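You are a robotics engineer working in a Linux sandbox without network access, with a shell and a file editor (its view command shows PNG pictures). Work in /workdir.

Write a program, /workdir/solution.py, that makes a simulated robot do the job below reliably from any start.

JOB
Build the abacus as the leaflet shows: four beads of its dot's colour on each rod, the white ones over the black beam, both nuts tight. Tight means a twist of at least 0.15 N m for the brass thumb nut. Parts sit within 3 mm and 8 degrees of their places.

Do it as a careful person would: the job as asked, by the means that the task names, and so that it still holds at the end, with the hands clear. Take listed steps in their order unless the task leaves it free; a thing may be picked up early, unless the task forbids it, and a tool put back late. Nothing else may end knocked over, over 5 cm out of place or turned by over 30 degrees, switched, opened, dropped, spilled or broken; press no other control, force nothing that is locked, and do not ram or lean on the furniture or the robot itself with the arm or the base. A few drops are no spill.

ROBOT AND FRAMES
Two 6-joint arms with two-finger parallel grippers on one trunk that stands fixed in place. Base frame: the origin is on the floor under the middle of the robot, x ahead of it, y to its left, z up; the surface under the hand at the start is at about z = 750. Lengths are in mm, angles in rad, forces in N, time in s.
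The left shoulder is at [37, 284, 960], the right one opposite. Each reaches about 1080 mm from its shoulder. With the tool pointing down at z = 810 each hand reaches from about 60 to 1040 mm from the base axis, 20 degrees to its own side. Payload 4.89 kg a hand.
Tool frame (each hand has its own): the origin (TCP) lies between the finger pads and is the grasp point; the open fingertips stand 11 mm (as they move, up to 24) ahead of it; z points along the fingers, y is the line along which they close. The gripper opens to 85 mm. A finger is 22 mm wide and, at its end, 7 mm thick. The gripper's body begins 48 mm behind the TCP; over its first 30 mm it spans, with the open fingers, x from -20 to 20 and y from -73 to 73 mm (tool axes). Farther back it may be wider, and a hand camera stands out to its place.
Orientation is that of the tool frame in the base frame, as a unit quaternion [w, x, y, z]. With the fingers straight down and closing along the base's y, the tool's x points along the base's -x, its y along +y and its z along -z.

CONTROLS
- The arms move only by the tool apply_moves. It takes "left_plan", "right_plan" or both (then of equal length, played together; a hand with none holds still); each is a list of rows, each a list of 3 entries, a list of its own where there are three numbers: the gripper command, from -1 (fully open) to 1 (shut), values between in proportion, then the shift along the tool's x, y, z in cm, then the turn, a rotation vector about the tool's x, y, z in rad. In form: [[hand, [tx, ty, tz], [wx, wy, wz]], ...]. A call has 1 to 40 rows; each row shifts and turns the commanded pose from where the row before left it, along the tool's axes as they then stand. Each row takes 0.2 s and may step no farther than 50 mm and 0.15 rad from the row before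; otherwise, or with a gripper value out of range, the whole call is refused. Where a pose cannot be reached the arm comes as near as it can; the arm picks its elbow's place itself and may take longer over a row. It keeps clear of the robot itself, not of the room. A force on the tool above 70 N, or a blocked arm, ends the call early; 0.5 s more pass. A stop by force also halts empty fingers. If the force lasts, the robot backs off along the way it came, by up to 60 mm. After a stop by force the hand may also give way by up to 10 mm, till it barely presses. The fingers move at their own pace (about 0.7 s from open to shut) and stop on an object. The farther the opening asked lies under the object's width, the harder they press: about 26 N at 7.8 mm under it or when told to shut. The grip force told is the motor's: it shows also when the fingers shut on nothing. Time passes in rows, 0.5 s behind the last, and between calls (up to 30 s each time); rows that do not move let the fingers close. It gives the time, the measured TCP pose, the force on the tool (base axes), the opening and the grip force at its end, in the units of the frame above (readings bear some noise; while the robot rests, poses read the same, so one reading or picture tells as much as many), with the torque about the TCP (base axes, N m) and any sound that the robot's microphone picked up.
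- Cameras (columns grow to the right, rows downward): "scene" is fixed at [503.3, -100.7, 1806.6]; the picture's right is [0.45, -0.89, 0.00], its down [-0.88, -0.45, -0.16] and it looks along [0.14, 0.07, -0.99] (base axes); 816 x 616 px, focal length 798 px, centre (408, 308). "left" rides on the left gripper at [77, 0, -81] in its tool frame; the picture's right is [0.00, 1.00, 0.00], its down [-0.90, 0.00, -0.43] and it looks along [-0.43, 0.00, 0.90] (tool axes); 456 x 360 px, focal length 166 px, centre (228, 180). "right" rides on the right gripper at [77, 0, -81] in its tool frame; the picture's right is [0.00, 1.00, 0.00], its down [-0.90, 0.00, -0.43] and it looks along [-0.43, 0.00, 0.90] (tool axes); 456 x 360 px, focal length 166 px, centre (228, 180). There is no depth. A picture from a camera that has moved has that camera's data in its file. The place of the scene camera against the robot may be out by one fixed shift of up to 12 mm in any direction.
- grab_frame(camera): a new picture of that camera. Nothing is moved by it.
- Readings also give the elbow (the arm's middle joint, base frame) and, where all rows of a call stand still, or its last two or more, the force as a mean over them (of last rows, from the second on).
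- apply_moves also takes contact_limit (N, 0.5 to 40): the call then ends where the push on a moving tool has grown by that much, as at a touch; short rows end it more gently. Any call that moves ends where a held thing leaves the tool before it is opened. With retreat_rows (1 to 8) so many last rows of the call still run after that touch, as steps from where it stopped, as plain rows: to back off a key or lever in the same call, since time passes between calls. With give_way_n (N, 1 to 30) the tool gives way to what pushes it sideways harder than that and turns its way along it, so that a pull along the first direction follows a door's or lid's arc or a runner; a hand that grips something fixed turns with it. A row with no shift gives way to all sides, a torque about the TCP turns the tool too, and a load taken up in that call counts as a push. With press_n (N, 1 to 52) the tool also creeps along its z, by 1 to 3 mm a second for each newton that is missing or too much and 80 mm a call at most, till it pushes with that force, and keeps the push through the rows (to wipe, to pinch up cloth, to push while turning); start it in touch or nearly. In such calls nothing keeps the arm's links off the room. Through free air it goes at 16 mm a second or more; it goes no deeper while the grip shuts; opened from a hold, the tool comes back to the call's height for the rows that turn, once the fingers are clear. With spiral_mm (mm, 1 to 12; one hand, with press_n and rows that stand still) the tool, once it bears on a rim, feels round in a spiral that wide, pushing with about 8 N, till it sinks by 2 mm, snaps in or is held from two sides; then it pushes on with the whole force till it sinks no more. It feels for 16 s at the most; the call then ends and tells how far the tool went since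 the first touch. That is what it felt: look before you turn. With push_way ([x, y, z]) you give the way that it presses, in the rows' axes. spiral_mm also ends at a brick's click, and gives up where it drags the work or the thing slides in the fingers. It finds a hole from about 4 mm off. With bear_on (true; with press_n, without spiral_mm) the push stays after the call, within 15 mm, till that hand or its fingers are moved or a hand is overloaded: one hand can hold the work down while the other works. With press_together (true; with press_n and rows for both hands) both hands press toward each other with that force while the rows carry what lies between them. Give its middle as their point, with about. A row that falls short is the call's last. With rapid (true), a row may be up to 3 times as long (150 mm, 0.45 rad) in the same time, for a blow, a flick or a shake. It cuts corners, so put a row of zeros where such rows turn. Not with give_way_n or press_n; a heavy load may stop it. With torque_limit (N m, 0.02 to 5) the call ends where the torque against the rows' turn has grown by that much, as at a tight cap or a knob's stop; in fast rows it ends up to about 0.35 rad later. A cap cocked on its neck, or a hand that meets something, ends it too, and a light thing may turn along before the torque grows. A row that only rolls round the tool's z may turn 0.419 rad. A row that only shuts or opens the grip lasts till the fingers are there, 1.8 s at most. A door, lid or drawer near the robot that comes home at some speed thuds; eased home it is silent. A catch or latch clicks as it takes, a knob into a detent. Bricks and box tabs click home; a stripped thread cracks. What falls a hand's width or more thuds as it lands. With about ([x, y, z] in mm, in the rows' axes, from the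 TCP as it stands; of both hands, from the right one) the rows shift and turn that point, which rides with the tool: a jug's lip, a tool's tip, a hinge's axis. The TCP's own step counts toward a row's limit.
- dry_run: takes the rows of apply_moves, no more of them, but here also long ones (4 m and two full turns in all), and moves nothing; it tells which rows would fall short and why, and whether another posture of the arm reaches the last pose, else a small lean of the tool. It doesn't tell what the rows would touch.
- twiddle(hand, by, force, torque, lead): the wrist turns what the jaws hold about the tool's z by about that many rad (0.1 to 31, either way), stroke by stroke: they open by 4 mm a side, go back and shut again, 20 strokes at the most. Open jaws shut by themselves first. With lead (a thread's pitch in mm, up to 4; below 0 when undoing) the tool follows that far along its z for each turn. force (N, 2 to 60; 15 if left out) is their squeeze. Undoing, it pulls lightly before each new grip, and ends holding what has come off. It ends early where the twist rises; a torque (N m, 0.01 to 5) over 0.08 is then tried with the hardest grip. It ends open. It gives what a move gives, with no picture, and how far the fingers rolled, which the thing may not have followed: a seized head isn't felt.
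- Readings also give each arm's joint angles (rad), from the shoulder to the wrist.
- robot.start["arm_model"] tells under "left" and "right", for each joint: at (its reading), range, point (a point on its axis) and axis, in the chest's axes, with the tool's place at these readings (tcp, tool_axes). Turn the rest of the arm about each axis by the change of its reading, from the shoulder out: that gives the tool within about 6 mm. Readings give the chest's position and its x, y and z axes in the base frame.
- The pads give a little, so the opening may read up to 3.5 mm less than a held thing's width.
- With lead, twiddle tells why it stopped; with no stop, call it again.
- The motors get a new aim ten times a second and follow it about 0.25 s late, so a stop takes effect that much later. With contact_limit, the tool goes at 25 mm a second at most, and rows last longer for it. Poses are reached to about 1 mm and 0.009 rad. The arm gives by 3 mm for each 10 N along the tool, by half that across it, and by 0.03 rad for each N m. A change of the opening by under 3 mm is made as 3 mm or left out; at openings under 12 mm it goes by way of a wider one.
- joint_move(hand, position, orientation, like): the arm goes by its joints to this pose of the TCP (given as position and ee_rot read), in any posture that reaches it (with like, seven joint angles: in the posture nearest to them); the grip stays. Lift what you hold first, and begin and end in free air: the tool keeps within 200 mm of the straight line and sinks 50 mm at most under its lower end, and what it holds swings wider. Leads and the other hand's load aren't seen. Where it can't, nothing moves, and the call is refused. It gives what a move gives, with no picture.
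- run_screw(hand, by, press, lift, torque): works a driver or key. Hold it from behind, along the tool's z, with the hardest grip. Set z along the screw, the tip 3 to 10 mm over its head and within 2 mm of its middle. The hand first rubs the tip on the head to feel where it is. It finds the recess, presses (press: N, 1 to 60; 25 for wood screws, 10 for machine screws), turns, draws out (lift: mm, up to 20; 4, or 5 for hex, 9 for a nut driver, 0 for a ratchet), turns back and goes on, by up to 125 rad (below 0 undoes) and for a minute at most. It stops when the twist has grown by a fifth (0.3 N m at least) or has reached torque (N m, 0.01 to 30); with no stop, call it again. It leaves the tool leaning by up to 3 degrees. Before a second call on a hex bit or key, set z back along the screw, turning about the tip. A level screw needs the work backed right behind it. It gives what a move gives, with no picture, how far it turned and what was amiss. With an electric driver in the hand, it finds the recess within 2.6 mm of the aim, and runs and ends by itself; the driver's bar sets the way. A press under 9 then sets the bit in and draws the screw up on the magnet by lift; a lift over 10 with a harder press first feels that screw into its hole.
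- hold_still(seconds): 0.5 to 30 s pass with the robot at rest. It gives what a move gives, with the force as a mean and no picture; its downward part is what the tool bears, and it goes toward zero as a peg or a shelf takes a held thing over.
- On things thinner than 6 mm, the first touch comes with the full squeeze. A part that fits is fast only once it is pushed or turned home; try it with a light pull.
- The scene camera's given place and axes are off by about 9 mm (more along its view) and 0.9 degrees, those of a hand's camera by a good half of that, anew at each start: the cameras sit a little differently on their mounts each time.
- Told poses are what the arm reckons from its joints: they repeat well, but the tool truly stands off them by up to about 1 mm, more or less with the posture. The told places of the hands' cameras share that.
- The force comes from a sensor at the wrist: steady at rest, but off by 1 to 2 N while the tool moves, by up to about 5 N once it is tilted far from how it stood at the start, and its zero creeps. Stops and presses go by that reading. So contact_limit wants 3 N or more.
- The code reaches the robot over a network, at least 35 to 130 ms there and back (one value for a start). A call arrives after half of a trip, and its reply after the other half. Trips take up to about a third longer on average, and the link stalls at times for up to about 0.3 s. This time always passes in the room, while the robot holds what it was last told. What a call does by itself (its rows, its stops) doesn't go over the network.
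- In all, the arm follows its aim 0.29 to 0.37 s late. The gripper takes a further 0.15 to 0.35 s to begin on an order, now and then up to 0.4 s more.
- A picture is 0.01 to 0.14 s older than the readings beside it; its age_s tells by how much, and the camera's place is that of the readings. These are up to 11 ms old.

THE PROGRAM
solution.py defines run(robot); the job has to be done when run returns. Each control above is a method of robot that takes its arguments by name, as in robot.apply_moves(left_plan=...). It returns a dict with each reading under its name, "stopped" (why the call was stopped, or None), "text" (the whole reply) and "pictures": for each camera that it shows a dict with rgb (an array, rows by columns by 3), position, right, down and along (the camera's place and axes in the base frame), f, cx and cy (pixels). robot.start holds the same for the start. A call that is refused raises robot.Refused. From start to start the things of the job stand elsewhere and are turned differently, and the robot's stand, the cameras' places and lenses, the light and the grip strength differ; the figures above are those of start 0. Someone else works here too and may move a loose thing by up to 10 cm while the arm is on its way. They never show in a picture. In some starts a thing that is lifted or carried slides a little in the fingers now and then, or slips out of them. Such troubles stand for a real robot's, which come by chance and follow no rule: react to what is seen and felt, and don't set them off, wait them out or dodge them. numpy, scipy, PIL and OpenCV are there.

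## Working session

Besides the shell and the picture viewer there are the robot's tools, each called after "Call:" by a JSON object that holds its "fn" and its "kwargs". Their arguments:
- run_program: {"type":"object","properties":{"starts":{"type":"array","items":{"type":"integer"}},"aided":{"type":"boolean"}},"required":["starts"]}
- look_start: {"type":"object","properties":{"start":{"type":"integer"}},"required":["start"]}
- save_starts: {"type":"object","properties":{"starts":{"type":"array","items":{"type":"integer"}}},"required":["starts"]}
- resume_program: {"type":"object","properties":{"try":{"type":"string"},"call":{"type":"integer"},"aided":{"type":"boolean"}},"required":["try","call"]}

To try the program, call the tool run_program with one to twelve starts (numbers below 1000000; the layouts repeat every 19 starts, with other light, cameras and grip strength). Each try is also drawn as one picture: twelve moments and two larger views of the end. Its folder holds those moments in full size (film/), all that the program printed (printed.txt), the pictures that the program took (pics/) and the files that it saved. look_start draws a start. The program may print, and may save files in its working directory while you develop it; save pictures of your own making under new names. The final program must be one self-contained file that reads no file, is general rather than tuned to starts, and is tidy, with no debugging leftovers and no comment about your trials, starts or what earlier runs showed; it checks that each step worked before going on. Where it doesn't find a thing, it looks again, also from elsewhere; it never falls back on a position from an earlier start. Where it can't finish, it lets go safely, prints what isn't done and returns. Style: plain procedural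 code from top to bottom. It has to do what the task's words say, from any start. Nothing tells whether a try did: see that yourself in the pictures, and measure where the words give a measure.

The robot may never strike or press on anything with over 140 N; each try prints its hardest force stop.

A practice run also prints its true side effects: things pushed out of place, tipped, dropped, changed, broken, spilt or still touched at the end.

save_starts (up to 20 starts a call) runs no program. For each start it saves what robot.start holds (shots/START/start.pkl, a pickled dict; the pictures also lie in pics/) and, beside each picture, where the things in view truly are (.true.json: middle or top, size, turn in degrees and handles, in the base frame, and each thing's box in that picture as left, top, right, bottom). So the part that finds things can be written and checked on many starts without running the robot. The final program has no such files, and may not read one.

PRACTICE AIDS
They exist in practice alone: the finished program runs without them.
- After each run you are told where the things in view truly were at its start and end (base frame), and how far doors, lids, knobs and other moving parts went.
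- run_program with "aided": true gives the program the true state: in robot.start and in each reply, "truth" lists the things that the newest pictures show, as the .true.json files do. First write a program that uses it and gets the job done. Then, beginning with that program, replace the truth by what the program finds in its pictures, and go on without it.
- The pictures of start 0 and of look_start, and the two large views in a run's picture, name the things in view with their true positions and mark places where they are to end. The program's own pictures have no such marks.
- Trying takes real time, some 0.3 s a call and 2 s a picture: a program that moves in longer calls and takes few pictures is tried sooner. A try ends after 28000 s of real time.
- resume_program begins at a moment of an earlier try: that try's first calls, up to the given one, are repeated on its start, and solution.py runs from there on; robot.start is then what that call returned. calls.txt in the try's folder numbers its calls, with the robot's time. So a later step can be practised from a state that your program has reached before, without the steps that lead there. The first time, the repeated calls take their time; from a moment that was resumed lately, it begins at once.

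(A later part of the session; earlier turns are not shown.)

```bash
cd /workdir && cat src/40_motion.py src/50_survey.py
```

```text
# ---------------------------------------------------------------- the arms and the room

def tool(hand):
    w, x, y, z = state["now"][hand + "_ee_rot"]
    place = np.array(state["now"][hand + "_position"], float) + state["offsets"][hand]
    return place, Rotation.from_quat([x, y, z, w]).as_matrix()


def gap(hand):
    return state["now"][hand + "_finger_gap"]


def side(hand):
    return 1 if hand == "left" else -1


def other(hand):
    return "right" if hand == "left" else "left"


def posture(hand, pose):
    """The arm at a pose: how far it is stretched, its last joint's angle and its wrist's place."""
    p, R = pose
    root = state["roots"][hand]
    wrist = p - WRIST * R[:, 2] - root
    bearing = heading(wrist) + side(hand) * np.arcsin(min(134 / np.hypot(*wrist[:2]), 1))
    across = spin(bearing)[:, 1]
    out = unit(np.cross(R[:, 2], across))
    inner = wrist - 100 * out
    stretch = np.linalg.norm(inner - (inner @ across) * across)
    if abs(R[:, 2] @ across) > 0.85:
        stretch = np.inf
    return stretch, np.arctan2(out @ R[:, 1], -out @ R[:, 0]), root + inner, across


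def reaches(hand, pose, spare=0.0):
    stretch, roll = posture(hand, pose)[:2]
    return 260 < stretch < 810 - spare and abs(roll) < 2.85


def finger_tip(opening):
    """How far the fingertips stand ahead of the TCP."""
    return np.interp(opening, (0, 26, 40, 55, 70, 85), (24.0, 23.7, 23.0, 20.8, 17.0, 11.5))


def hand_boxes(opening):
    """The gripper as boxes (low, high) in the tool frame; the fingers' ends come first."""
    half, tip = opening / 2, finger_tip(opening)
    fingers = [((-11, half, tip - 8), (11, half + 7.5, tip)), ((-11, half, tip - 40), (11, half + 14, tip - 8)),
               ((-20, min(half, 14), -60), (20, half + 34, tip - 40))]
    boxes = []
    for low, high in fingers:
        boxes += [(low, high), ((low[0], -high[1], low[2]), (high[0], -low[1], high[2]))]
    return boxes + [((-22, -70, -103), (22, 70, -48)), ((-40, -40, -290), (40, 40, -85)),
                    ((-58, -22, -126), (-35, 22, -85)), ((40, -15, -125), (100, 15, -80))]


def box_points(low, high, step):
    axes = [np.linspace(a, b, int(np.ceil((b - a) / step)) + 1) for a, b in zip(low, high)]
    points = np.stack(np.meshgrid(*axes), -1).reshape(-1, 3)
    return points[np.any((points == low) | (points == high), 1)]


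@functools.lru_cache(None)
def hand_points(opening):
    return np.vstack([box_points(low, high, 8 if k < 4 else 20) for k, (low, high) in enumerate(hand_boxes(opening))])


def distance_to(points, box):
    pose, low, high = box
    local = (points - pose[0]) @ pose[1]
    out = np.maximum(np.array(low) - local, local - np.array(high))
    return np.linalg.norm(np.maximum(out, 0), axis=-1) + np.minimum(out.max(-1), 0)


def clearance(points, boxes):
    """The least distance from the points to any box; below 0 inside one."""
    middle = points.mean(0)
    size = np.linalg.norm(points - middle, axis=1).max()
    least = np.inf
    for box in boxes:
        if distance_to(middle, box) - size < least:
            least = min(least, distance_to(points, box).min())
    return least


def room_for(hand, pose, opening, boxes):
    """How much room the fingers' ends have at a pose, and how much the rest of the hand and wrist."""
    points = hand_points(round(opening))
    ends = points[:, 2] > finger_tip(opening) - 30
    _, _, inner, across = posture(hand, pose)
    links = np.vstack([inner + np.outer(np.arange(-15, 136, 10) * side(hand), across),
                       np.linspace(inner, apply(pose, (0, 0, -WRIST)), 11)])
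    rest = min(clearance(apply(pose, points[~ends]), boxes), clearance(links, boxes) - LINK_RADIUS)
    if state["stand"] is not None:
        body = [(pose, low, high) for low, high in hand_boxes(opening)[4:]]
        rest = min(rest, clearance(apply(state["stand"], UPRIGHTS), body) - 3)
    return clearance(apply(pose, points[ends]), boxes), rest


def lean_and_yaw(hand, pose):
    """An orientation as the lean of the fingers and a yaw that stays within the wrist's range."""
    lean = swing(-UP, pose[1][:, 2])
    yaw = heading((lean.T @ pose[1] @ DOWN)[:, 0])
    middle = heading(posture(hand, pose)[3]) - np.pi / 2
    return np.append(turn_vector(lean)[:2], middle + wrap(yaw - middle))


def oriented(lean_x, lean_y, yaw):
    return turn([lean_x, lean_y, 0]) @ spin(yaw) @ DOWN


def between(hand, a, b, step):
    """Poses from a to b (without a), at most step and 0.12 rad apart."""
    first, last = lean_and_yaw(hand, a), lean_and_yaw(hand, b)
    count = int(np.ceil(max(np.linalg.norm(b[0] - a[0]) / step, np.linalg.norm(last - first) / 0.12, 1)))
    return [(a[0] + (b[0] - a[0]) * t, oriented(*(first + (last - first) * t)))
            for t in np.arange(1, count + 1) / count]


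# ---------------------------------------------------------------- moving

def play(hand, steps, **options):
    """Runs rows (shift in mm, turn) of one hand; tells whether they ran to their end."""
    command = 1 - 2 * state["opening"][hand] / 85
    rows = [[command, [float(v) / 10 for v in shift], [float(v) for v in rotation]] for shift, rotation in steps]
    for first in range(0, len(rows), 40):
        state["now"] = state["robot"].apply_moves(**{hand + "_plan": rows[first:first + 40]}, **options)
        if state["now"]["stopped"]:
            return False
    return True


def follow(hand, poses, **options):
    steps, last = [], tool(hand)
    for pose in poses:
        shift, rotation = chain(invert(last), pose)
        steps.append((shift, turn_vector(rotation)))
        last = pose
    return play(hand, steps, **options)


def glide(hand, goal, step=30.0, **options):
    return follow(hand, between(hand, tool(hand), goal, step), **options)


def shift_to(hand, place, step=30.0, **options):
    """A straight shift in whole mm along the tool's axes, which the arm makes exactly."""
    shift = np.round(apply(invert(tool(hand)), place))
    count = int(np.ceil(np.linalg.norm(shift) / step))
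    return count == 0 or play(hand, [(shift / count, np.zeros(3))] * count, **options)


def settle(hand, goal):
    """Brings the tool to a pose close by, as exactly as the arm's smallest steps allow."""
    for _ in range(2):
        rotation = np.round(turn_vector(tool(hand)[1].T @ goal[1]) / TURN_STEP) * TURN_STEP
        if np.linalg.norm(rotation) > 0.1:
            glide(hand, goal)
        elif rotation.any():
            play(hand, [(np.zeros(3), rotation)])
    shift_to(hand, goal[0])


def set_fingers(hand, opening):
    state["opening"][hand] = opening
    for _ in range(3):
        before = gap(hand)
        play(hand, [(np.zeros(3), np.zeros(3))])
        if abs(gap(hand) - opening) < 2 or (opening == 0 and abs(gap(hand) - before) < 0.5):
            return


def low_routes(start, goal, held):
    """Ways that carry a thing close over the board and climb only near their upper end."""
    low, high = sorted((start, goal), key=lambda pose: pose[0][2])
    level = low[0][2] + max(CARRY_Z - apply(low, held["grip"][0])[2], 0)
    if high[0][2] - level < 50:
        return
    top = np.append(high[0][:2], level)
    feet = [top + r * spin(k * np.pi / 6)[:, 0] for r in (75, 110, 150, 200, 260) for k in range(12)]
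    for foot in sorted(feet, key=lambda foot: np.linalg.norm(foot - top) + 0.15 * np.linalg.norm(foot - low[0])
                       - 0.7 * min(edge_distance(foot), 130)):
        for over in (0, 25) if edge_distance(foot) > 25 else ():
            crest = (np.append(foot[:2], high[0][2] + over), high[1])
            stops = [low, (foot, low[1]), crest, shifted(high, UP * over), high]
            yield stops if low is start else stops[::-1]


def high_routes(hand, start, goal):
    """The straight way, then ways that rise ever higher and draw in toward the shoulder."""
    def raised(pose, z, back):
        inward = unit((state["roots"][hand] - pose[0]) * (1, 1, 0))
        return shifted(pose, UP * max(z - pose[0][2], 0) + back * inward)

    yield [start, goal]
    for back, z in itertools.product((0, 70, 140), (860, 910, 960, 1000, 1050)):
        yield [start, raised(start, z, back), raised(goal, z, back), goal]


def back_routes(hand, start, goal):
    """Ways that first go back along the way by which the hand came."""
    trail = [start] + state["trails"][hand][::-1]
    for count in range(1, len(trail)):
        for stops in high_routes(hand, trail[count], goal):
            yield trail[:count] + stops


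def poses_along(hand, stops, step):
    legs = [(a, b) for a, b in zip(stops, stops[1:])
            if np.linalg.norm(a[0] - b[0]) > 0.5 or np.abs(a[1] - b[1]).max() > 0.005]
    return [pose for a, b in legs for pose in between(hand, a, b, step)]


def travel(hand, goal):
    """Takes the hand, and what it holds, to a pose by a way that keeps clear; tells whether it got there."""
    start, boxes, held = tool(hand), obstacles(hand), state["held"][hand]
    load = held and apply(held["grip"], box_points(*EXTENTS[held["kind"]], 6))

    def room(pose):
        if not reaches(hand, pose, -4):
            return -99.0
        return min(*room_for(hand, pose, gap(hand), boxes), clearance(apply(pose, load), boxes) if held else np.inf)

    def margin(stops, least):
        worst = np.inf
        for pose in stops[1:-1] + poses_along(hand, stops, 15):
            wanted = min([18.0 if held else 25.0] + [free + 0.15 * np.linalg.norm(pose[0] - end) for end, free in ends])
            worst = min(worst, room(pose) - wanted)
            if worst < least:
                break
        return worst

    def widest(routes, least):
        best = (least, None)
        for stops in routes:
            best = max(best, (margin(stops, best[0]), stops), key=lambda option: option[0])
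            if best[0] >= 0:
                break
        return best[1]

    ends = [(start[0], room(start) - 2), (goal[0], room(goal) - 2)]
    route = (held and widest(low_routes(start, goal, held), -0.01) or widest(high_routes(hand, start, goal), -12)
             or widest(back_routes(hand, start, goal), -12))
    if route is None:
        return False
    state["trails"][hand] = (state["trails"][hand] + route[:-1])[-10:]
    if not follow(hand, poses_along(hand, route, 25 if held else 40)):
        return False
    if 2.5 < np.linalg.norm(tool(hand)[0] - goal[0]) < 15:
        glide(hand, goal)
    return np.linalg.norm(tool(hand)[0] - goal[0]) < 5


def rest_pose(hand):
    return np.array([300.0, 430.0 * side(hand), 1050.0]), DOWN


def parked(hand):
    return np.linalg.norm(tool(hand)[0] - rest_pose(hand)[0]) < 10


def park(hand):
    if not parked(hand):
        travel(hand, rest_pose(hand))


def look(camera):
    """A new picture. A hand's camera is placed so that it agrees with the arm's own readings."""
    picture = state["robot"].grab_frame(camera=camera)["pictures"][camera]
    offset, screens = np.zeros(3), []
    if camera in HANDS:
        state["discords"][camera].append(apply(tool(camera), CAMERA) - state["offsets"][camera] - picture["position"])
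        offset = state["offsets"][camera] + np.mean(state["discords"][camera], 0)
        screens = [(tool(camera), np.array(low) - 1, np.array(high) + 1) for low, high in hand_boxes(gap(camera))[:7]]
    return dict(make_view(picture, state["gains"][camera], offset, state["mounts"][camera]), screens=screens,
                tools={hand: tool(hand) for hand in HANDS})


# ---------------------------------------------------------------- the room

def place_on_stand(y, z):
    return chain(state["stand"], (np.array([0.0, y, z]), np.eye(3)))


def fitted_boxes():
    return [(place_on_stand(y, z), *EXTENTS[kind]) for kind, y, z in state["fitted"]]


def stand_boxes():
    """The stand, its plate first, and all that is fitted to it."""
    if state["stand"] is None:
        return []
    boxes = [((-PLATE[0], -PLATE[1], -PLATE[2]), (PLATE[0], PLATE[1], 0))]
    boxes += [((-2, y - 2, 0), (2, y + 2, ROD_TOP)) for y in RODS]
    for y, (r, top) in itertools.product(POSTS, ((8, SHOULDER), (5.5, POST_TOP), (3, STUD_TOP))):
        boxes.append(((-r, y - r, 0), (r, y + r, top)))
    return [(state["stand"], low, high) for low, high in boxes] + fitted_boxes()


def thing_box(thing):
    return (thing["pose"], *EXTENTS[thing["kind"]])


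def leaflet_box():
    """The leaflet leans back from its foot, which lies close behind the board."""
    x, yaw = state["leaflet"]
    foot = (np.array([BOARD[1][0] + x, 0, BOARD[0][2]]), spin(yaw) @ turn([0, 0.5, 0]))
    return chain(state["board"], foot), (0, -300, -10), (100, 300, 320)


def floors():
    """Boxes round the table, the board and its rests."""
    boxes = [((np.zeros(3), np.eye(3)), (0, -2000, 0), (2000, 2000, TABLE_Z))]
    return boxes + [(state["board"], low, high) for low, high in (BOARD,) + RESTS if state["board"] is not None]


def fixtures(but=None):
    """Boxes round the table and all that stands or lies on it, but for one thing."""
    boxes = floors() + stand_boxes() + ([leaflet_box()] if state["board"] is not None else [])
    return boxes + [thing_box(thing) for thing in state["things"]
                    if but is None or np.linalg.norm(thing["pose"][0] - but["pose"][0]) > 6]


def obstacles(hand):
    """Boxes round all that a hand has to keep clear of, the other hand included."""
    return fixtures() + [(tool(other(hand)), low, high) for low, high in hand_boxes(gap(other(hand)))]


def edge_distance(place):
    """How far inside the board's edge a place lies."""
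    return np.min(np.array(BOARD[1][:2]) - np.abs(apply(invert(state["board"]), place)[:2]))


def floor_at(place):
    """The height of what lies under a place: the stand's plate, the board or the table."""
    if np.all(np.abs(apply(invert(state["stand"]), place)[:2]) < PLATE[:2]):
        return PLATE_Z
    return BOARD_Z if edge_distance(place) > 0 else TABLE_Z


def leaning(yaw, lean):
    """The tool turned by yaw and leaning about its closing line; a lean over 0 lowers the camera."""
    return spin(yaw) @ DOWN @ turn([0, -lean, 0])


def view_from(hand, target, distance, yaw=0.0, lean=0.0, in_open=False):
    """Takes the hand's camera to a view of the target, near the wanted yaw and lean, and looks."""
    boxes, screens = obstacles(hand), stand_boxes() if in_open else []
    turns = itertools.product(np.radians(np.arange(-135, 136, 15)), np.radians(np.arange(0, 51, 10)))
    for a, b in sorted(turns, key=lambda t: np.hypot(t[0] - yaw, 2 * (t[1] - lean))):
        R = leaning(a, b)
        eye = target - distance * R @ unit(np.array([-0.15, 0, 1]))
        pose = (eye - R @ CAMERA, R)
        if not reaches(hand, pose, 5) or screened(eye, target + circle(12, 0), screens).mean() > 0.3:
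            continue
        if min(room_for(hand, pose, gap(hand), boxes)) > 25:
            return look(hand) if travel(hand, pose) else None
    return None


# ---------------------------------------------------------------- the stand and the cameras

def among_parts(view):
    """The view with the fitted parts and the held things marked as hiding what is behind them."""
    held = [(chain(view["tools"][hand], state["held"][hand]["grip"]), *EXTENTS[state["held"][hand]["kind"]])
            for hand in HANDS if state["held"][hand]]
    return dict(view, screens=view["screens"] + fitted_boxes() + held)


def sight_stand(view, low, high):
    """The stand as one picture shows it, whatever the camera's errors are; or None."""
    best, result = 0.35, None
    for guess, colours in spot_stand(view, low, high):
        screens = [(chain(guess, (np.array([0, y, z]), np.eye(3))), *EXTENTS[kind]) for kind, y, z in state["fitted"]]
        pose, share = fit_pose([dict(view, screens=view["screens"] + screens)], guess, SHAPES["stand"],
                               (8, 8, 8, 0.03, 0.03, 0.05), (4, 3, 3, 2, 1.5, 1))
        if share > best and state["colours"] in (None, colours):
            best, result = share, (pose, colours)
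    return result


def upright(pose):
    return np.append(pose[0][:2], PLATE_Z), spin(heading(pose[1][:, 0]))


def track_stand(views, least=0.45):
    """Measures the stand again, also where it has been moved; tells whether it was seen clearly enough."""
    for attempt in range(3):
        if attempt == 2:
            found = sight_stand(views[-1], state["stand"][0][:2] - 220, state["stand"][0][:2] + 220)
            if found is None:
                return False
            state["stand"] = upright(found[0])
        pose, share = fit_pose([among_parts(view) for view in views], upright(state["stand"]), SHAPES["stand"],
                               (8, 8, 0.3, 1e-4, 1e-4, 0.1), ((3, 2, 1.5, 1), (8, 6, 4, 3, 2, 1.5, 1))[attempt % 2])
        if share > least:
            state["stand"] = pose
            return True
    return False


def calibrate(hand):
    """Finds how the hand's camera sits, from pictures of the stand from several sides."""
    views, poses = [], []
    for yaw, lean, distance in ((0, 10, 310), (50, 10, 270), (35, 40, 220), (0, 50, 210), (-35, 40, 220),
                                (-50, 10, 270), (-90, 0, 280), (-20, 30, 250), (20, 30, 250), (90, 0, 280)):
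        view = view_from(hand, state["stand"][0], distance, np.radians(yaw), np.radians(lean))
        found = view and sight_stand(view, state["stand"][0][:2] - 190, state["stand"][0][:2] + 190)
        if not found:
            continue
        if poses and np.linalg.norm(found[0][0] - poses[-1][0]) > 25:
            views, poses = [], []
        views.append(view)
        poses.append(found[0])
        state["stand"] = upright(found[0])
        if len(views) == 7:
            break
    if len(views) < 4:
        return []

    def arrange(x):
        return [(remount(view, x), (state["stand"][0] + x[6:9], spin(x[9]) @ state["stand"][1])) for view in views]

    marks = corners((-30, -90, 0), (30, 90, 60))
    spread = np.array([5, 5, 10, 0.012, 0.012, 0.012, 10, 10, 2, 0.05])
    rough = least_squares(lambda x: np.concatenate(
        [(project(moved, apply(stand, marks)) - project(view, apply(pose, marks))).ravel()
         for (moved, stand), view, pose in zip(arrange(x), views, poses)] + [x / spread]),
        np.zeros(10), loss="soft_l1", x_scale=spread).x
    x, share = fit(lambda x: arrange(rough + x), spread, SHAPES["stand"], (2, 1.5, 1, 1))
    if share < 0.45:
        return []
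    pairs = arrange(rough + x)
    state["mounts"][hand] = (rough + x)[:6]
    state["offsets"][hand] += UP * (PLATE_Z - pairs[0][1][0][2])
    state["stand"] = upright(pairs[0][1])
    return [view for view, _ in pairs]


def board_behind(stand):
    """Where the board is to be sought: the stand is set out at the middle of its far half."""
    return chain(stand, (np.array([-60.0, 0, -PLATE[2]]), np.eye(3)))


def calibrate_scene(view):
    """Corrects the scene camera by the stand and the board, which the hands have measured."""
    found = sight_stand(view, state["stand"][0][:2] - 120, state["stand"][0][:2] + 120)
    if found is None:
        return
    start = np.append((state["stand"][0] - found[0][0]) @ view["pose"][1], np.zeros(3))
    shape = SHAPES["stand"] + [piece(apply(chain(invert(state["stand"]), state["board"]), corners(*BOARD)))]
    pivot = apply(invert(view["pose"]), state["stand"][0])

    def mount(x):
        return start + np.append(x[:3] + pivot - turn(x[3:]) @ pivot, x[3:])

    x, share = fit(lambda x: [(remount(view, mount(x)), state["stand"])], (3, 3, 12, 0.01, 0.01, 0.015),
                   shape, (5, 4, 3, 2, 1.5, 1))
    state["mounts"]["scene"] = mount(x) if share > 0.3 else start


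def find_leaflet(view):
    """The leaflet's foot is the nearest long edge on the table behind the board."""
    feet = np.array(list(itertools.product(range(LEAFLET_GAP, 120), np.arange(-20, 21) / 80)))
    line = np.outer(np.arange(-120, 121, 8), (0, 1, 0))
    points = np.array([apply((np.array([BOARD[1][0] + x, 0, BOARD[0][2]]), spin(yaw)), line) for x, yaw in feet])
    near, far = (tones(sample(view["rgb"], project(view, apply(state["board"], points + (x, 0, 0))))) for x in (1, 7))
    contrast = np.linalg.norm(far - near, axis=2).clip(0, 0.5).mean(1)
    state["leaflet"] = feet[np.argmax(contrast - np.abs(feet) @ (0.004, 0.05))]


def find_stand():
    """The stand from the scene picture, else from the hands' pictures of the table."""
    for hand in HANDS:
        park(hand)
    found = sight_stand(look("scene"), (400, -500), (1150, 500))
    for hand, x, y in itertools.product(HANDS, (600, 800), (250, 0)):
        if found is None:
            park(other(hand))
            target = np.array([x, y * side(hand), BOARD_Z])
            view = view_from(hand, target, 380)
            found = view and sight_stand(view, target[:2] - 300, target[:2] + 300)
    if not found:
        raise GiveUp("the stand is nowhere to be seen")
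    state["stand"], state["colours"] = upright(found[0]), found[1]


def get_bearings():
    """Finds the stand, the board and the leaflet, and how all three cameras sit."""
    find_stand()
    state["board"] = board_behind(state["stand"])
    first, views = state["board"], []
    for hand in HANDS:
        for _ in range(3):
            taken = calibrate(hand)
            if taken:
                break
            find_stand()
        else:
            raise GiveUp("the %s hand's camera does not make out the stand" % hand)
        views += [dict(view, screens=view["screens"] + stand_boxes()) for view in taken]
        park(hand)
    state["board"] = max((fit_pose(views, guess, SHAPES["board"], (30, 30, 0.05, 1e-4, 1e-4, 0.05), (8, 6, 4, 3, 2, 1))
                          for guess in (board_behind(state["stand"]), first)), key=lambda result: result[1])[0]
    view = look("scene")
    calibrate_scene(view)
    find_leaflet(remount(view, state["mounts"]["scene"]))
```

```bash
cd /workdir && cat src/55_measure.py src/60_handle.py
```

```text
# ---------------------------------------------------------------- the loose things

def at_height(view, place, z):
    """The point at height z on the camera's ray through a place."""
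    eye = view["pose"][0]
    return eye + (place - eye) * (z - eye[2]) / (place[2] - eye[2])


def colour_at(views, place):
    points = place + np.vstack([circle(5, 5), circle(8, 3)])
    red, yellow, _ = np.median(np.vstack([tones_at(view, points) for view in views]), 0)
    if red + yellow < -0.55:
        return "blue"
    if red > 0.55 and red > yellow:
        return "red"
    if yellow > 0.55:
        return "yellow"
    return "white" if max(abs(red), abs(yellow)) < 0.35 else None


def hole_depth(view, pose, z):
    """How much darker than its rim a face is about its middle; 0 where it is turned away."""
    if unit(apply(invert(pose), view["pose"][0]))[2] * np.sign(z) < 0.35:
        return 0.0
    middle = apply(pose, np.vstack([circle(r, z) for r in (0.5, 1.5, 2.5, 3.5)]))
    return np.median(tones_at(view, apply(pose, circle(6.5, z)))[:, 2]) - tones_at(view, middle)[:, 2].min()


def afloat(kind, pose):
    """A penalty for a pose in which a thing would hang in the air or be sunk into what it lies on."""
    points = box_points(*EXTENTS[kind], 6) if kind in BARS else np.vstack([part["points"] for part in SHAPES[kind]])
    return np.clip(0.03 * (abs(clearance(apply(pose, points), floors() + stand_boxes()[:1])) - 2), 0, 0.15)


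def best_shift(views, pose, shape, shifts):
    """Of the shifted poses, the one with the most contrast along its outline: (contrast, pose)."""
    total, count = np.zeros(len(shifts)), 1.0
    for view in views:
        local, normals, weight, _ = outline(view, pose, shape)
        if len(local):
            pixels = project(view, apply(pose, local) + shifts[:, None])
            change = sample(view["rgb"], pixels + 0.75 * normals) - sample(view["rgb"], pixels - 0.75 * normals)
            total += np.clip((np.linalg.norm(change, axis=2) - 6) / 25, 0, 1) @ weight
            count += weight.sum()
    return total.max() / count, shifted(pose, shifts[np.argmax(total)])


def resting_places(view, place, lift, tilted=False):
    """Where on the camera's ray through a place a thing may lie whose middle is this high over its floor.
    It may overhang the board's edge, and lean on that edge from the table only if it is tilted."""
    on_plate, on_board, on_table = (at_height(view, place, floor + lift) for floor in (PLATE_Z, BOARD_Z, TABLE_Z))
    possible = (floor_at(on_plate) == PLATE_Z, floor_at(on_board) != PLATE_Z and edge_distance(on_board) > -12,
                edge_distance(on_table) < (8 if tilted else -4))
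    return list(itertools.compress((on_plate, on_board, on_table), possible))


def measure_round(views, kind, place, quickly=False):
    """The pose of a bead or nut that the last view shows about there, and how well it fits."""
    shape, (low, high) = SHAPES[kind], EXTENTS[kind]
    results = []
    for lift, R in [(-low[2], np.eye(3))] + [(high[2], DOWN)] * (kind == "nut"):
        for start in resting_places(views[-1], place, lift):
            pose, share = fit_pose(views, (start, R), shape, (4, 4, 0.3, 0.01, 0.01, 1e-4), (4, 3, 2, 1.5, 1))
            results.append((share + (0.06 if quickly or len(views) > 1 else 0.12) * max(R[2, 2], -quickly), pose))
    if not results or not quickly and (max(share for share, _ in results) < 0.66 or abs(edge_distance(place)) < 22):
        tries = []
        shifts = np.array(list(itertools.product(*[np.arange(-6, 6.1, 1.5)] * 2, (-1.5, 0.5, 2.5))))
        middles = resting_places(views[-1], place, 12, tilted=True) or [place]
        for middle, (tilt, count) in itertools.product(middles, TILTS):
            for way in np.arange(count) * 2 * np.pi / count:
                start = best_shift(views, (middle, spin(way) @ turn([0, tilt, 0])), shape, shifts)[1]
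                tries.append(fit_pose(views, start, shape, (2, 2, 2, 0.15, 0.15, 0.15), (2, 1.5))[::-1])
        for _, start in sorted(tries, key=lambda result: -result[0])[:5]:
            pose, share = fit_pose(views, start, shape, (3, 3, 2, 0.2, 0.2, 0.2), (2, 1.5, 1, 1))
            results.append((share - afloat(kind, pose), pose))
    share, (p, R) = max(results, key=lambda result: result[0])
    axis = -R[:, 2] if kind == "bead" and R[2, 2] < 0 else R[:, 2]
    return (p, swing(UP, axis)), share


def identify(views, place, quickly=False):
    """The bead or nut about there: its kind, colour and pose, and how sure that is."""
    view, colour = views[-1], colour_at(views, place)
    kinds, options = ("bead",), []
    if colour == "yellow":
        kinds = ("nut",) if any(fitted[0] == "beam" for fitted in state["fitted"]) else ("bead", "nut")
    for kind in kinds:
        pose, share = measure_round(views, kind, place, quickly)
        share -= 0.3 * (not quickly and colour_at(views, pose[0]) != colour)
        hole = np.clip(max(hole_depth(view, pose, z) for z in ((8, -8) if kind == "bead" else (5.5,))) - 0.3, 0, 0.5)
        options.append({"kind": kind, "colour": colour if kind == "bead" else None, "pose": pose,
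                        "sure": share + (0.2 * hole - 0.06 if kind == "bead" else -0.4 * hole)})
    return max(options, key=lambda thing: thing["sure"])


def measure_bar(views, kind, pose):
    """The bar that lies about there, as a thing."""
    shape, tries, results = SHAPES[kind], [], []
    flat, floor = spin(heading(pose[1][:, 0])), floor_at(pose[0])
    lies = [pose] + [(np.append(pose[0][:2], floor + z), flat @ turn([0, roll, 0]))
                     for z, roll in ((6, 0), (13, 0), (10, 0.4), (10, -0.4))]
    for (place, R), yaw in itertools.product(lies, np.linspace(-0.04, 0.04, 5)):
        start = (place, spin(yaw) @ R)
        for axis, reach in ((0, 12), (1, 48), (0, 3)):
            contrast, start = best_shift(views, start, shape, np.outer(np.arange(-reach, reach + 1), start[1][:, axis]))
        tries.append((contrast, start))
    for _, start in sorted(tries, key=lambda result: -result[0])[:8] + [(0, pose)]:
        found, share = fit_pose(views, start, shape, (4, 4, 4, 0.2, 0.2, 0.2), (3, 2, 1.5, 1))
        results.append((share - afloat(kind, found) - 0.4 * (found[1][2, 2] < 0.75), found))
    share, pose = max(results, key=lambda result: result[0])
    return {"kind": kind, "colour": None, "pose": pose, "sure": share}


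def loose_things(view, low, high, on_plate=False):
    """What a picture shows lying between two corners: round the stand, or else on its plate."""
    plate, *frame = stand_boxes()
    view, found = dict(view, screens=view["screens"] + frame + [leaflet_box()]), []
    for kind in BARS:
        if not on_plate and all(fitted[0] != kind for fitted in state["fitted"]):
            bars = [(score, measure_bar([view], kind, pose)) for score, pose in spot_bars(view, low, high, kind)]
            bars = [dict(bar, sure=bar["sure"] + score) for score, bar in bars
                    if bar["sure"] > 0.4 and distance_to(bar["pose"][0], plate) > 8]
            found += sorted(bars, key=lambda bar: -bar["sure"])[:1]
    taken = [thing_box(bar) for bar in found if bar["sure"] > 0.8] + [plate] * (not on_plate)
    for score, place in spot_round(view, low, high):
        if clearance(place[None], taken) > 3 and screened(view["pose"][0], place[None], [plate])[0] == on_plate:
            thing = identify([view], place, quickly=not on_plate)
            if not on_plate and thing["sure"] < 0.45 and score > 0.2 and edge_distance(place) > 0:
                thing = identify([view], place)
                thing["sure"] -= 0.15
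            if on_plate:
                thing["sure"] *= clearance(thing["pose"][0][None], frame) > 7
            else:
                thing["sure"] += 0.15 if thing["colour"] == "white" else 0.5 * min(score, 0.6)
            if thing["sure"] > 0.5 and (thing["colour"] or thing["kind"] == "nut"):
                thing["sure"] += min(edge_distance(place) + 70, 0) / 200 + 0.1 * on_plate
                found.append(thing)
    return found


def survey():
    """Lists the loose things anew from the scene picture, with both hands out of the way."""
    for hand in HANDS:
        park(hand)
    view = look("scene")
    if not track_stand([view]):
        find_stand()
    middle = state["board"][0][:2]
    state["things"] = loose_things(view, middle - (250, 520), middle + (260, 520))


def search(wanted):
    """Goes round the stand and over the table with the hands' cameras till a wanted thing shows up."""
    round_stand = [(apply(state["stand"], (0, y, 0)), 240, yaw, lean)
                   for y, yaw, lean in ((0, 0, 0.5), (40, -1.3, 0.3), (-40, 1.3, 0.3))]
    over_table = [(apply(state["board"], (x, y, 0)), 300, -0.6 * np.sign(y) * (x > 0), 0)
                  for x, y in ((-90, -130), (-90, -380), (110, -380), (110, -130),
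                               (110, 130), (110, 380), (-90, 380), (-90, 130))]
    for index, (target, distance, yaw, lean) in enumerate(round_stand + over_table):
        hand = "left" if target[1] > state["stand"][0][1] + 1 else "right"
        park(other(hand))
        view = view_from(hand, target, distance, yaw, lean)
        for on_plate in (False, True)[:1 + (index < len(round_stand))] if view else ():
            for thing in filter(wanted, loose_things(view, target[:2] - 170, target[:2] + 170, on_plate)):
                forget(thing["pose"][0], 12)
                state["things"].append(thing)
        if any(map(wanted, state["things"])):
            return


def forget(place, reach):
    state["things"] = [thing for thing in state["things"] if np.linalg.norm(thing["pose"][0] - place) > reach]


def remeasure(thing, views):
    """Measures a listed thing in pictures from close by. Gives how well it fits, 0 if it is not there."""
    views = [dict(view, screens=view["screens"] + stand_boxes()[1:]) for view in views]
    place = thing["pose"][0]
    if thing["kind"] in BARS:
        found = measure_bar(views, thing["kind"], thing["pose"])
    else:
        found = identify(views, place)
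        if found["sure"] < 0.6:
            spots = spot_round(views[-1], place[:2] - 45, place[:2] + 45)
            others = [identify(views, spot) for _, spot in spots if np.linalg.norm((spot - place)[:2]) < 18]
            found = max([found] + others, key=lambda option: option["sure"])
    astray = thing["kind"] not in BARS and edge_distance(place) < -45
    if found["sure"] < (0.27 if len(views) > 1 else 0.5 if astray else 0.35):
        return 0.0
    if fit_pose(views[-1:], found["pose"], SHAPES[found["kind"]], (0.5, 0.5, 0.5, 0.01, 0.01, 0.01), (1.5, 1))[1] < 0.2:
        return 0.0
    thing.update(found, sure=thing["sure"])
    return found["sure"]


# ---------------------------------------------------------------- taking and laying down

def holding(lean, x, z, roll=0.0):
    """The pose in the tool frame of a thing that is held with this lean and roll, at x and z."""
    return np.array([x, 0.0, z]), turn([roll, 0, 0]) @ turn([0, lean, 0]) @ DOWN @ spin(np.pi / 2)


def lean_of(grip):
    return np.arctan2(-grip[1][0, 2], -grip[1][2, 2])


def yaws_of(kind):
    return (0, np.pi) if kind in BARS else np.arange(24) * np.pi / 12


def effort(hand, pose):
    """A cost for a turned, leaning or stretched arm."""
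    return (0.25 * abs(lean_and_yaw(hand, pose)[2]) + angle_between(pose[1][:, 2], -UP)
            + max(posture(hand, pose)[0] - 780, 0) / 60)


def hand_beside(y):
    """The hand on the side of this post."""
    return "left" if state["stand"][1][1, 1] * y > 0 else "right"


def tool_poses(hand, grip, target, yaws, lift, spare=0.0):
    """The tool poses in reach that have the held thing at the target, the easiest first."""
    poses = [chain((target[0], target[1] @ spin(yaw)), invert(grip)) for yaw in yaws]
    poses = [pose for pose in poses if reaches(hand, pose, spare) and reaches(hand, shifted(pose, UP * lift), spare)]
    return sorted(poses, key=lambda pose: effort(hand, pose))


def over_place(hand, part, grip, boxes, spare=0.0):
    """The tool pose in which the held part is just clear over its rod or studs; or None."""
    kind, y, _ = part
    if abs(lean_of(grip)) > (0.06 if kind == "nut" else 0.95) or kind == "nut" and hand != hand_beside(y):
        return None
    for pose in tool_poses(hand, grip, place_on_stand(y, HOVER[kind]), yaws_of(kind), 15, spare):
        lowered = shifted(pose, UP * (RELEASE[kind] - HOVER[kind]))
        if min(room_for(hand, lowered, OPEN, boxes)) > (2.5 if kind == "bead" else -3):
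            return pose
    return None


def plan_grasp(hand, thing, part, shunned):
    """The best way to take a thing: (cost, tool pose, whether it can go straight to its place).
    The fingertips pass its middle where there is room; the last resort is a pinch at its top."""
    kind, boxes = thing["kind"], fixtures(thing)
    leans = (10, 20) if kind in BARS else (8, 16, 25, 35, 45, 60, 75, 90, 110, 135)
    options = []
    for lean in np.radians((0, *leans, *np.negative(leans))):
        direct = part is not None and over_place(hand, part, holding(lean, 0, 18), boxes, 10) is not None
        for roll in (0, 0.15, -0.15, 0.3, -0.3) if kind in BARS else (0,):
            for pose in tool_poses(hand, holding(lean, 0, 18, roll), thing["pose"], yaws_of(kind), RISE):
                if pose[1][2, 2] < -0.62 and all(np.linalg.norm(turn_vector(pose[1].T @ R)) > 0.3 for R in shunned):
                    cost = effort(hand, pose) + abs(lean) * (0.5 + 2 * (abs(lean) > 0.8)) + 2 * abs(pose[1][2, 1])
                    options.append((cost + 6 * abs(roll) + 4 * (not direct), pose, lean, roll, direct))
    best = (np.inf, None, False)
    for cost, pose, lean, roll, direct in sorted(options, key=lambda option: option[0]):
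        if cost >= best[0]:
            break
        low_side = 0 if kind == "nut" and direct else -np.sign(pose[1][2, 0])
        for x, depth, spare in GRIPS + PINCHES * (roll == 0):
            grip = holding(lean, x * low_side, finger_tip(26) - depth + (1.5 if kind in BARS else 0), roll)
            grasp = (thing["pose"][0] - pose[1] @ grip[0], pose[1])
            ends, rest = room_for(hand, grasp, OPEN, boxes)
            if rest < 4:
                break
            if ends > spare:
                beside = min(room_for(hand, shifted(grasp, UP * 6), OPEN, boxes))
                firm = spare > 0 and x < 8
                total = (cost + 0.02 * (6 - depth + 12 * abs(roll)) ** 3 + 0.25 * max(7 - beside, 0)
                         + 0.08 * max(14 - rest, 0) + 4 * (direct and not firm) + 4 * (spare < 0))
                best = min(best, (total, grasp, direct and firm), key=lambda option: option[0])
                break
    return best


def feel_down(hand, place, step=3.0, limit=4.0):
    """Moves slowly to a place and stops at a touch; gives how far short it stopped."""
    shift_to(hand, place, step, contact_limit=limit)
    return np.linalg.norm(tool(hand)[0] - place)


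def rise(hand, by, step=15.0):
    return shift_to(hand, tool(hand)[0] + UP * by, step)


def holds(hand):
    """Whether the fingers still have a thing between them; if it has gone, they open."""
    if state["held"][hand] and not 17 < gap(hand) < 29:
        let_go(hand)
    return state["held"][hand] is not None


def let_go(hand):
    set_fingers(hand, OPEN)
    state["held"][hand] = None


def sort_of(thing):
    return thing["kind"], thing["colour"]


def inspect(hand, thing, failures):
    """Views of a thing from above and, unless it plainly lies flat, from two sides; none if it is not there.
    After each failure to take it, it is looked at from other sides."""
    place, askew = thing["pose"][0], (0.0, 0.5, -0.5)[failures % 3]
    view = view_from(hand, place, 280, askew, in_open=True) or view_from(hand, place, 330, askew)
    if view is None or seen(view, apply(state["stand"], circle(40, 0))).mean() > 0.8 and not track_stand([view]):
        return []
    views, share = [view], remeasure(thing, [view])
    if share and (share < 0.6 or thing["pose"][1][2, 2] < 0.99):
        for yaw in (askew - 0.8, askew + 0.8):
            view = view_from(hand, thing["pose"][0], 240 if thing["kind"] in BARS else 170, yaw, 0.55, in_open=True)
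            views += [view] if view else []
        share = remeasure(thing, views)
    return views if share else []


def take(thing, wanted, part, failures):
    """Picks a thing up, after a last look from close by. Gives the hand, or None."""
    shunned = thing.setdefault("shunned", [])
    costs = {hand: plan_grasp(hand, thing, part, shunned)[0] - 0.002 * side(hand) * thing["pose"][0][1]
             + 0.5 * parked(hand) for hand in HANDS}
    hand = min(HANDS, key=lambda h: min(costs[h], 50 - 0.001 * side(h) * thing["pose"][0][1]))
    park(other(hand))
    set_fingers(hand, OPEN)
    views = inspect(hand, thing, failures)
    for attempt in range(5):
        if not views or sort_of(thing) != wanted:
            return None
        _, grasp, direct = plan_grasp(hand, thing, part, shunned)
        if grasp is None:
            shunned.clear()
            return None
        hover = shifted(grasp, UP * RISE)
        if attempt and (attempt > 2 or np.linalg.norm(tool(hand)[0] - hover[0]) < 8):
            break
        share = travel(hand, hover) and remeasure(thing, views + [look(hand)])
        if not share:
            return None
    travel(hand, hover)
    settle(hand, hover)
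    short = feel_down(hand, grasp[0])
    if short > 3:
        shunned.append(grasp[1])
        rise(hand, RISE - short)
        return None
    shift_to(hand, np.append(grasp[0][:2], tool(hand)[0][2] + bool(state["now"]["stopped"])))
    place, axes = chain(invert(tool(hand)), thing["pose"])
    doubtful = share < 0.5 and thing["pose"][1][2, 2] < 0.9
    state["held"][hand] = {"kind": thing["kind"], "colour": thing["colour"], "direct": direct and not doubtful,
                           "grip": holding(lean_of((place, axes)), place[0], place[2])}
    set_fingers(hand, 0)
    gripped = holds(hand)
    rise(hand, RISE, 8)
    if not (gripped and holds(hand)):
        return None
    forget(thing["pose"][0], 0)
    return hand


def measure_grip(hand, view):
    """Measures how the thing lies in the fingers; tells whether it could be made out."""
    held = state["held"][hand]
    bar = held["kind"] in BARS

    def fit_from(grip, slack):
        spread = (slack, 0.4, slack, slack / (25 if bar else 60), slack / 20, 0.005)
        x, share = fit(lambda x: [(view, chain(view["tools"][hand], nudged(grip, x)))], spread, SHAPES[held["kind"]],
                       (6, 4, 3, 2, 1.5, 1) if bar else (3, 2, 1.5, 1))
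        return share, nudged(grip, x)

    best = fit_from(held["grip"], 0.5)
    if bar or best[0] < 0.5 or np.linalg.norm(best[1][0] - held["grip"][0]) > 1.2:
        leans = (0, -0.08, 0.08, -0.16, 0.16) if bar else (0, -0.25, 0.25)
        for lean, x, z, roll in itertools.product(leans, (0, -5, 5), (0, -3, 4), (0, -0.2, 0.2) if bar else (0,)):
            start = nudged(held["grip"], np.array([x, 0, z, roll, lean, 0]))
            best = max(best, fit_from(start, 3.0), key=lambda result: result[0])
            if best[0] > 0.72:
                break
        best = fit_from(best[1], 3.0)
    if best[0] > 0.35:
        held["grip"] = best[1]
    return best[0] > 0.35


def lay_down(hand, keep_off=()):
    """Lays the held thing, as nearly flat as the hand can, on a free spot of the board that both hands reach."""
    held, boxes = state["held"][hand], obstacles(hand)
    if held["kind"] in BARS:
        measure_grip(hand, look(hand))
    kind, lean = held["kind"], lean_of(held["grip"])
    flat = holding(lean, 0, 0)[1].T @ holding(np.clip(lean, -0.85, 0.85), 0, 0)[1]
    grip = (held["grip"][0], held["grip"][1] @ flat)
    load = apply(held["grip"], box_points(*EXTENTS[kind], 6))
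    spots = apply(state["board"], [(x, y, 0) for x in range(-120, 121, 20) for y in range(-270, 271, 20)])
    others = stand_boxes() + [thing_box(thing) for thing in state["things"]] + list(keep_off)
    room = np.min([distance_to(spots, box) for box in others + [(state["board"], *rest) for rest in RESTS]], 0)
    far = np.max([np.linalg.norm((spots - state["roots"][h])[:, :2], axis=1) for h in HANDS], 0)
    costs = (3 * np.maximum(60 - room, 0) + np.maximum(far - 860, 0)
             + 0.1 * np.linalg.norm(spots - tool(hand)[0], axis=1))
    for spot in spots[np.argsort(costs)[:120]]:
        for pose in tool_poses(hand, grip, (spot, np.eye(3)), np.arange(12) * np.pi / 6, RISE + 15):
            lowest = np.vstack([apply(pose, load) + UP * 0.5, apply(pose, hand_points(26))])[:, 2].min()
            pose = shifted(pose, UP * (BOARD_Z + 1.5 - lowest))
            above = shifted(pose, UP * 6)
            if min(*room_for(hand, above, OPEN, boxes), clearance(apply(above, load), boxes + list(keep_off))) < 6:
                continue
            if travel(hand, shifted(pose, UP * RISE)):
                feel_down(hand, pose[0])
                let_go(hand)
                state["things"].append({"kind": kind, "colour": held["colour"], "sure": 2.0,
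                                        "pose": chain(tool(hand), held["grip"])})
                rise(hand, RISE)
            if not holds(hand):
                return
    raise GiveUp("no room to lay the %s down" % kind)
```

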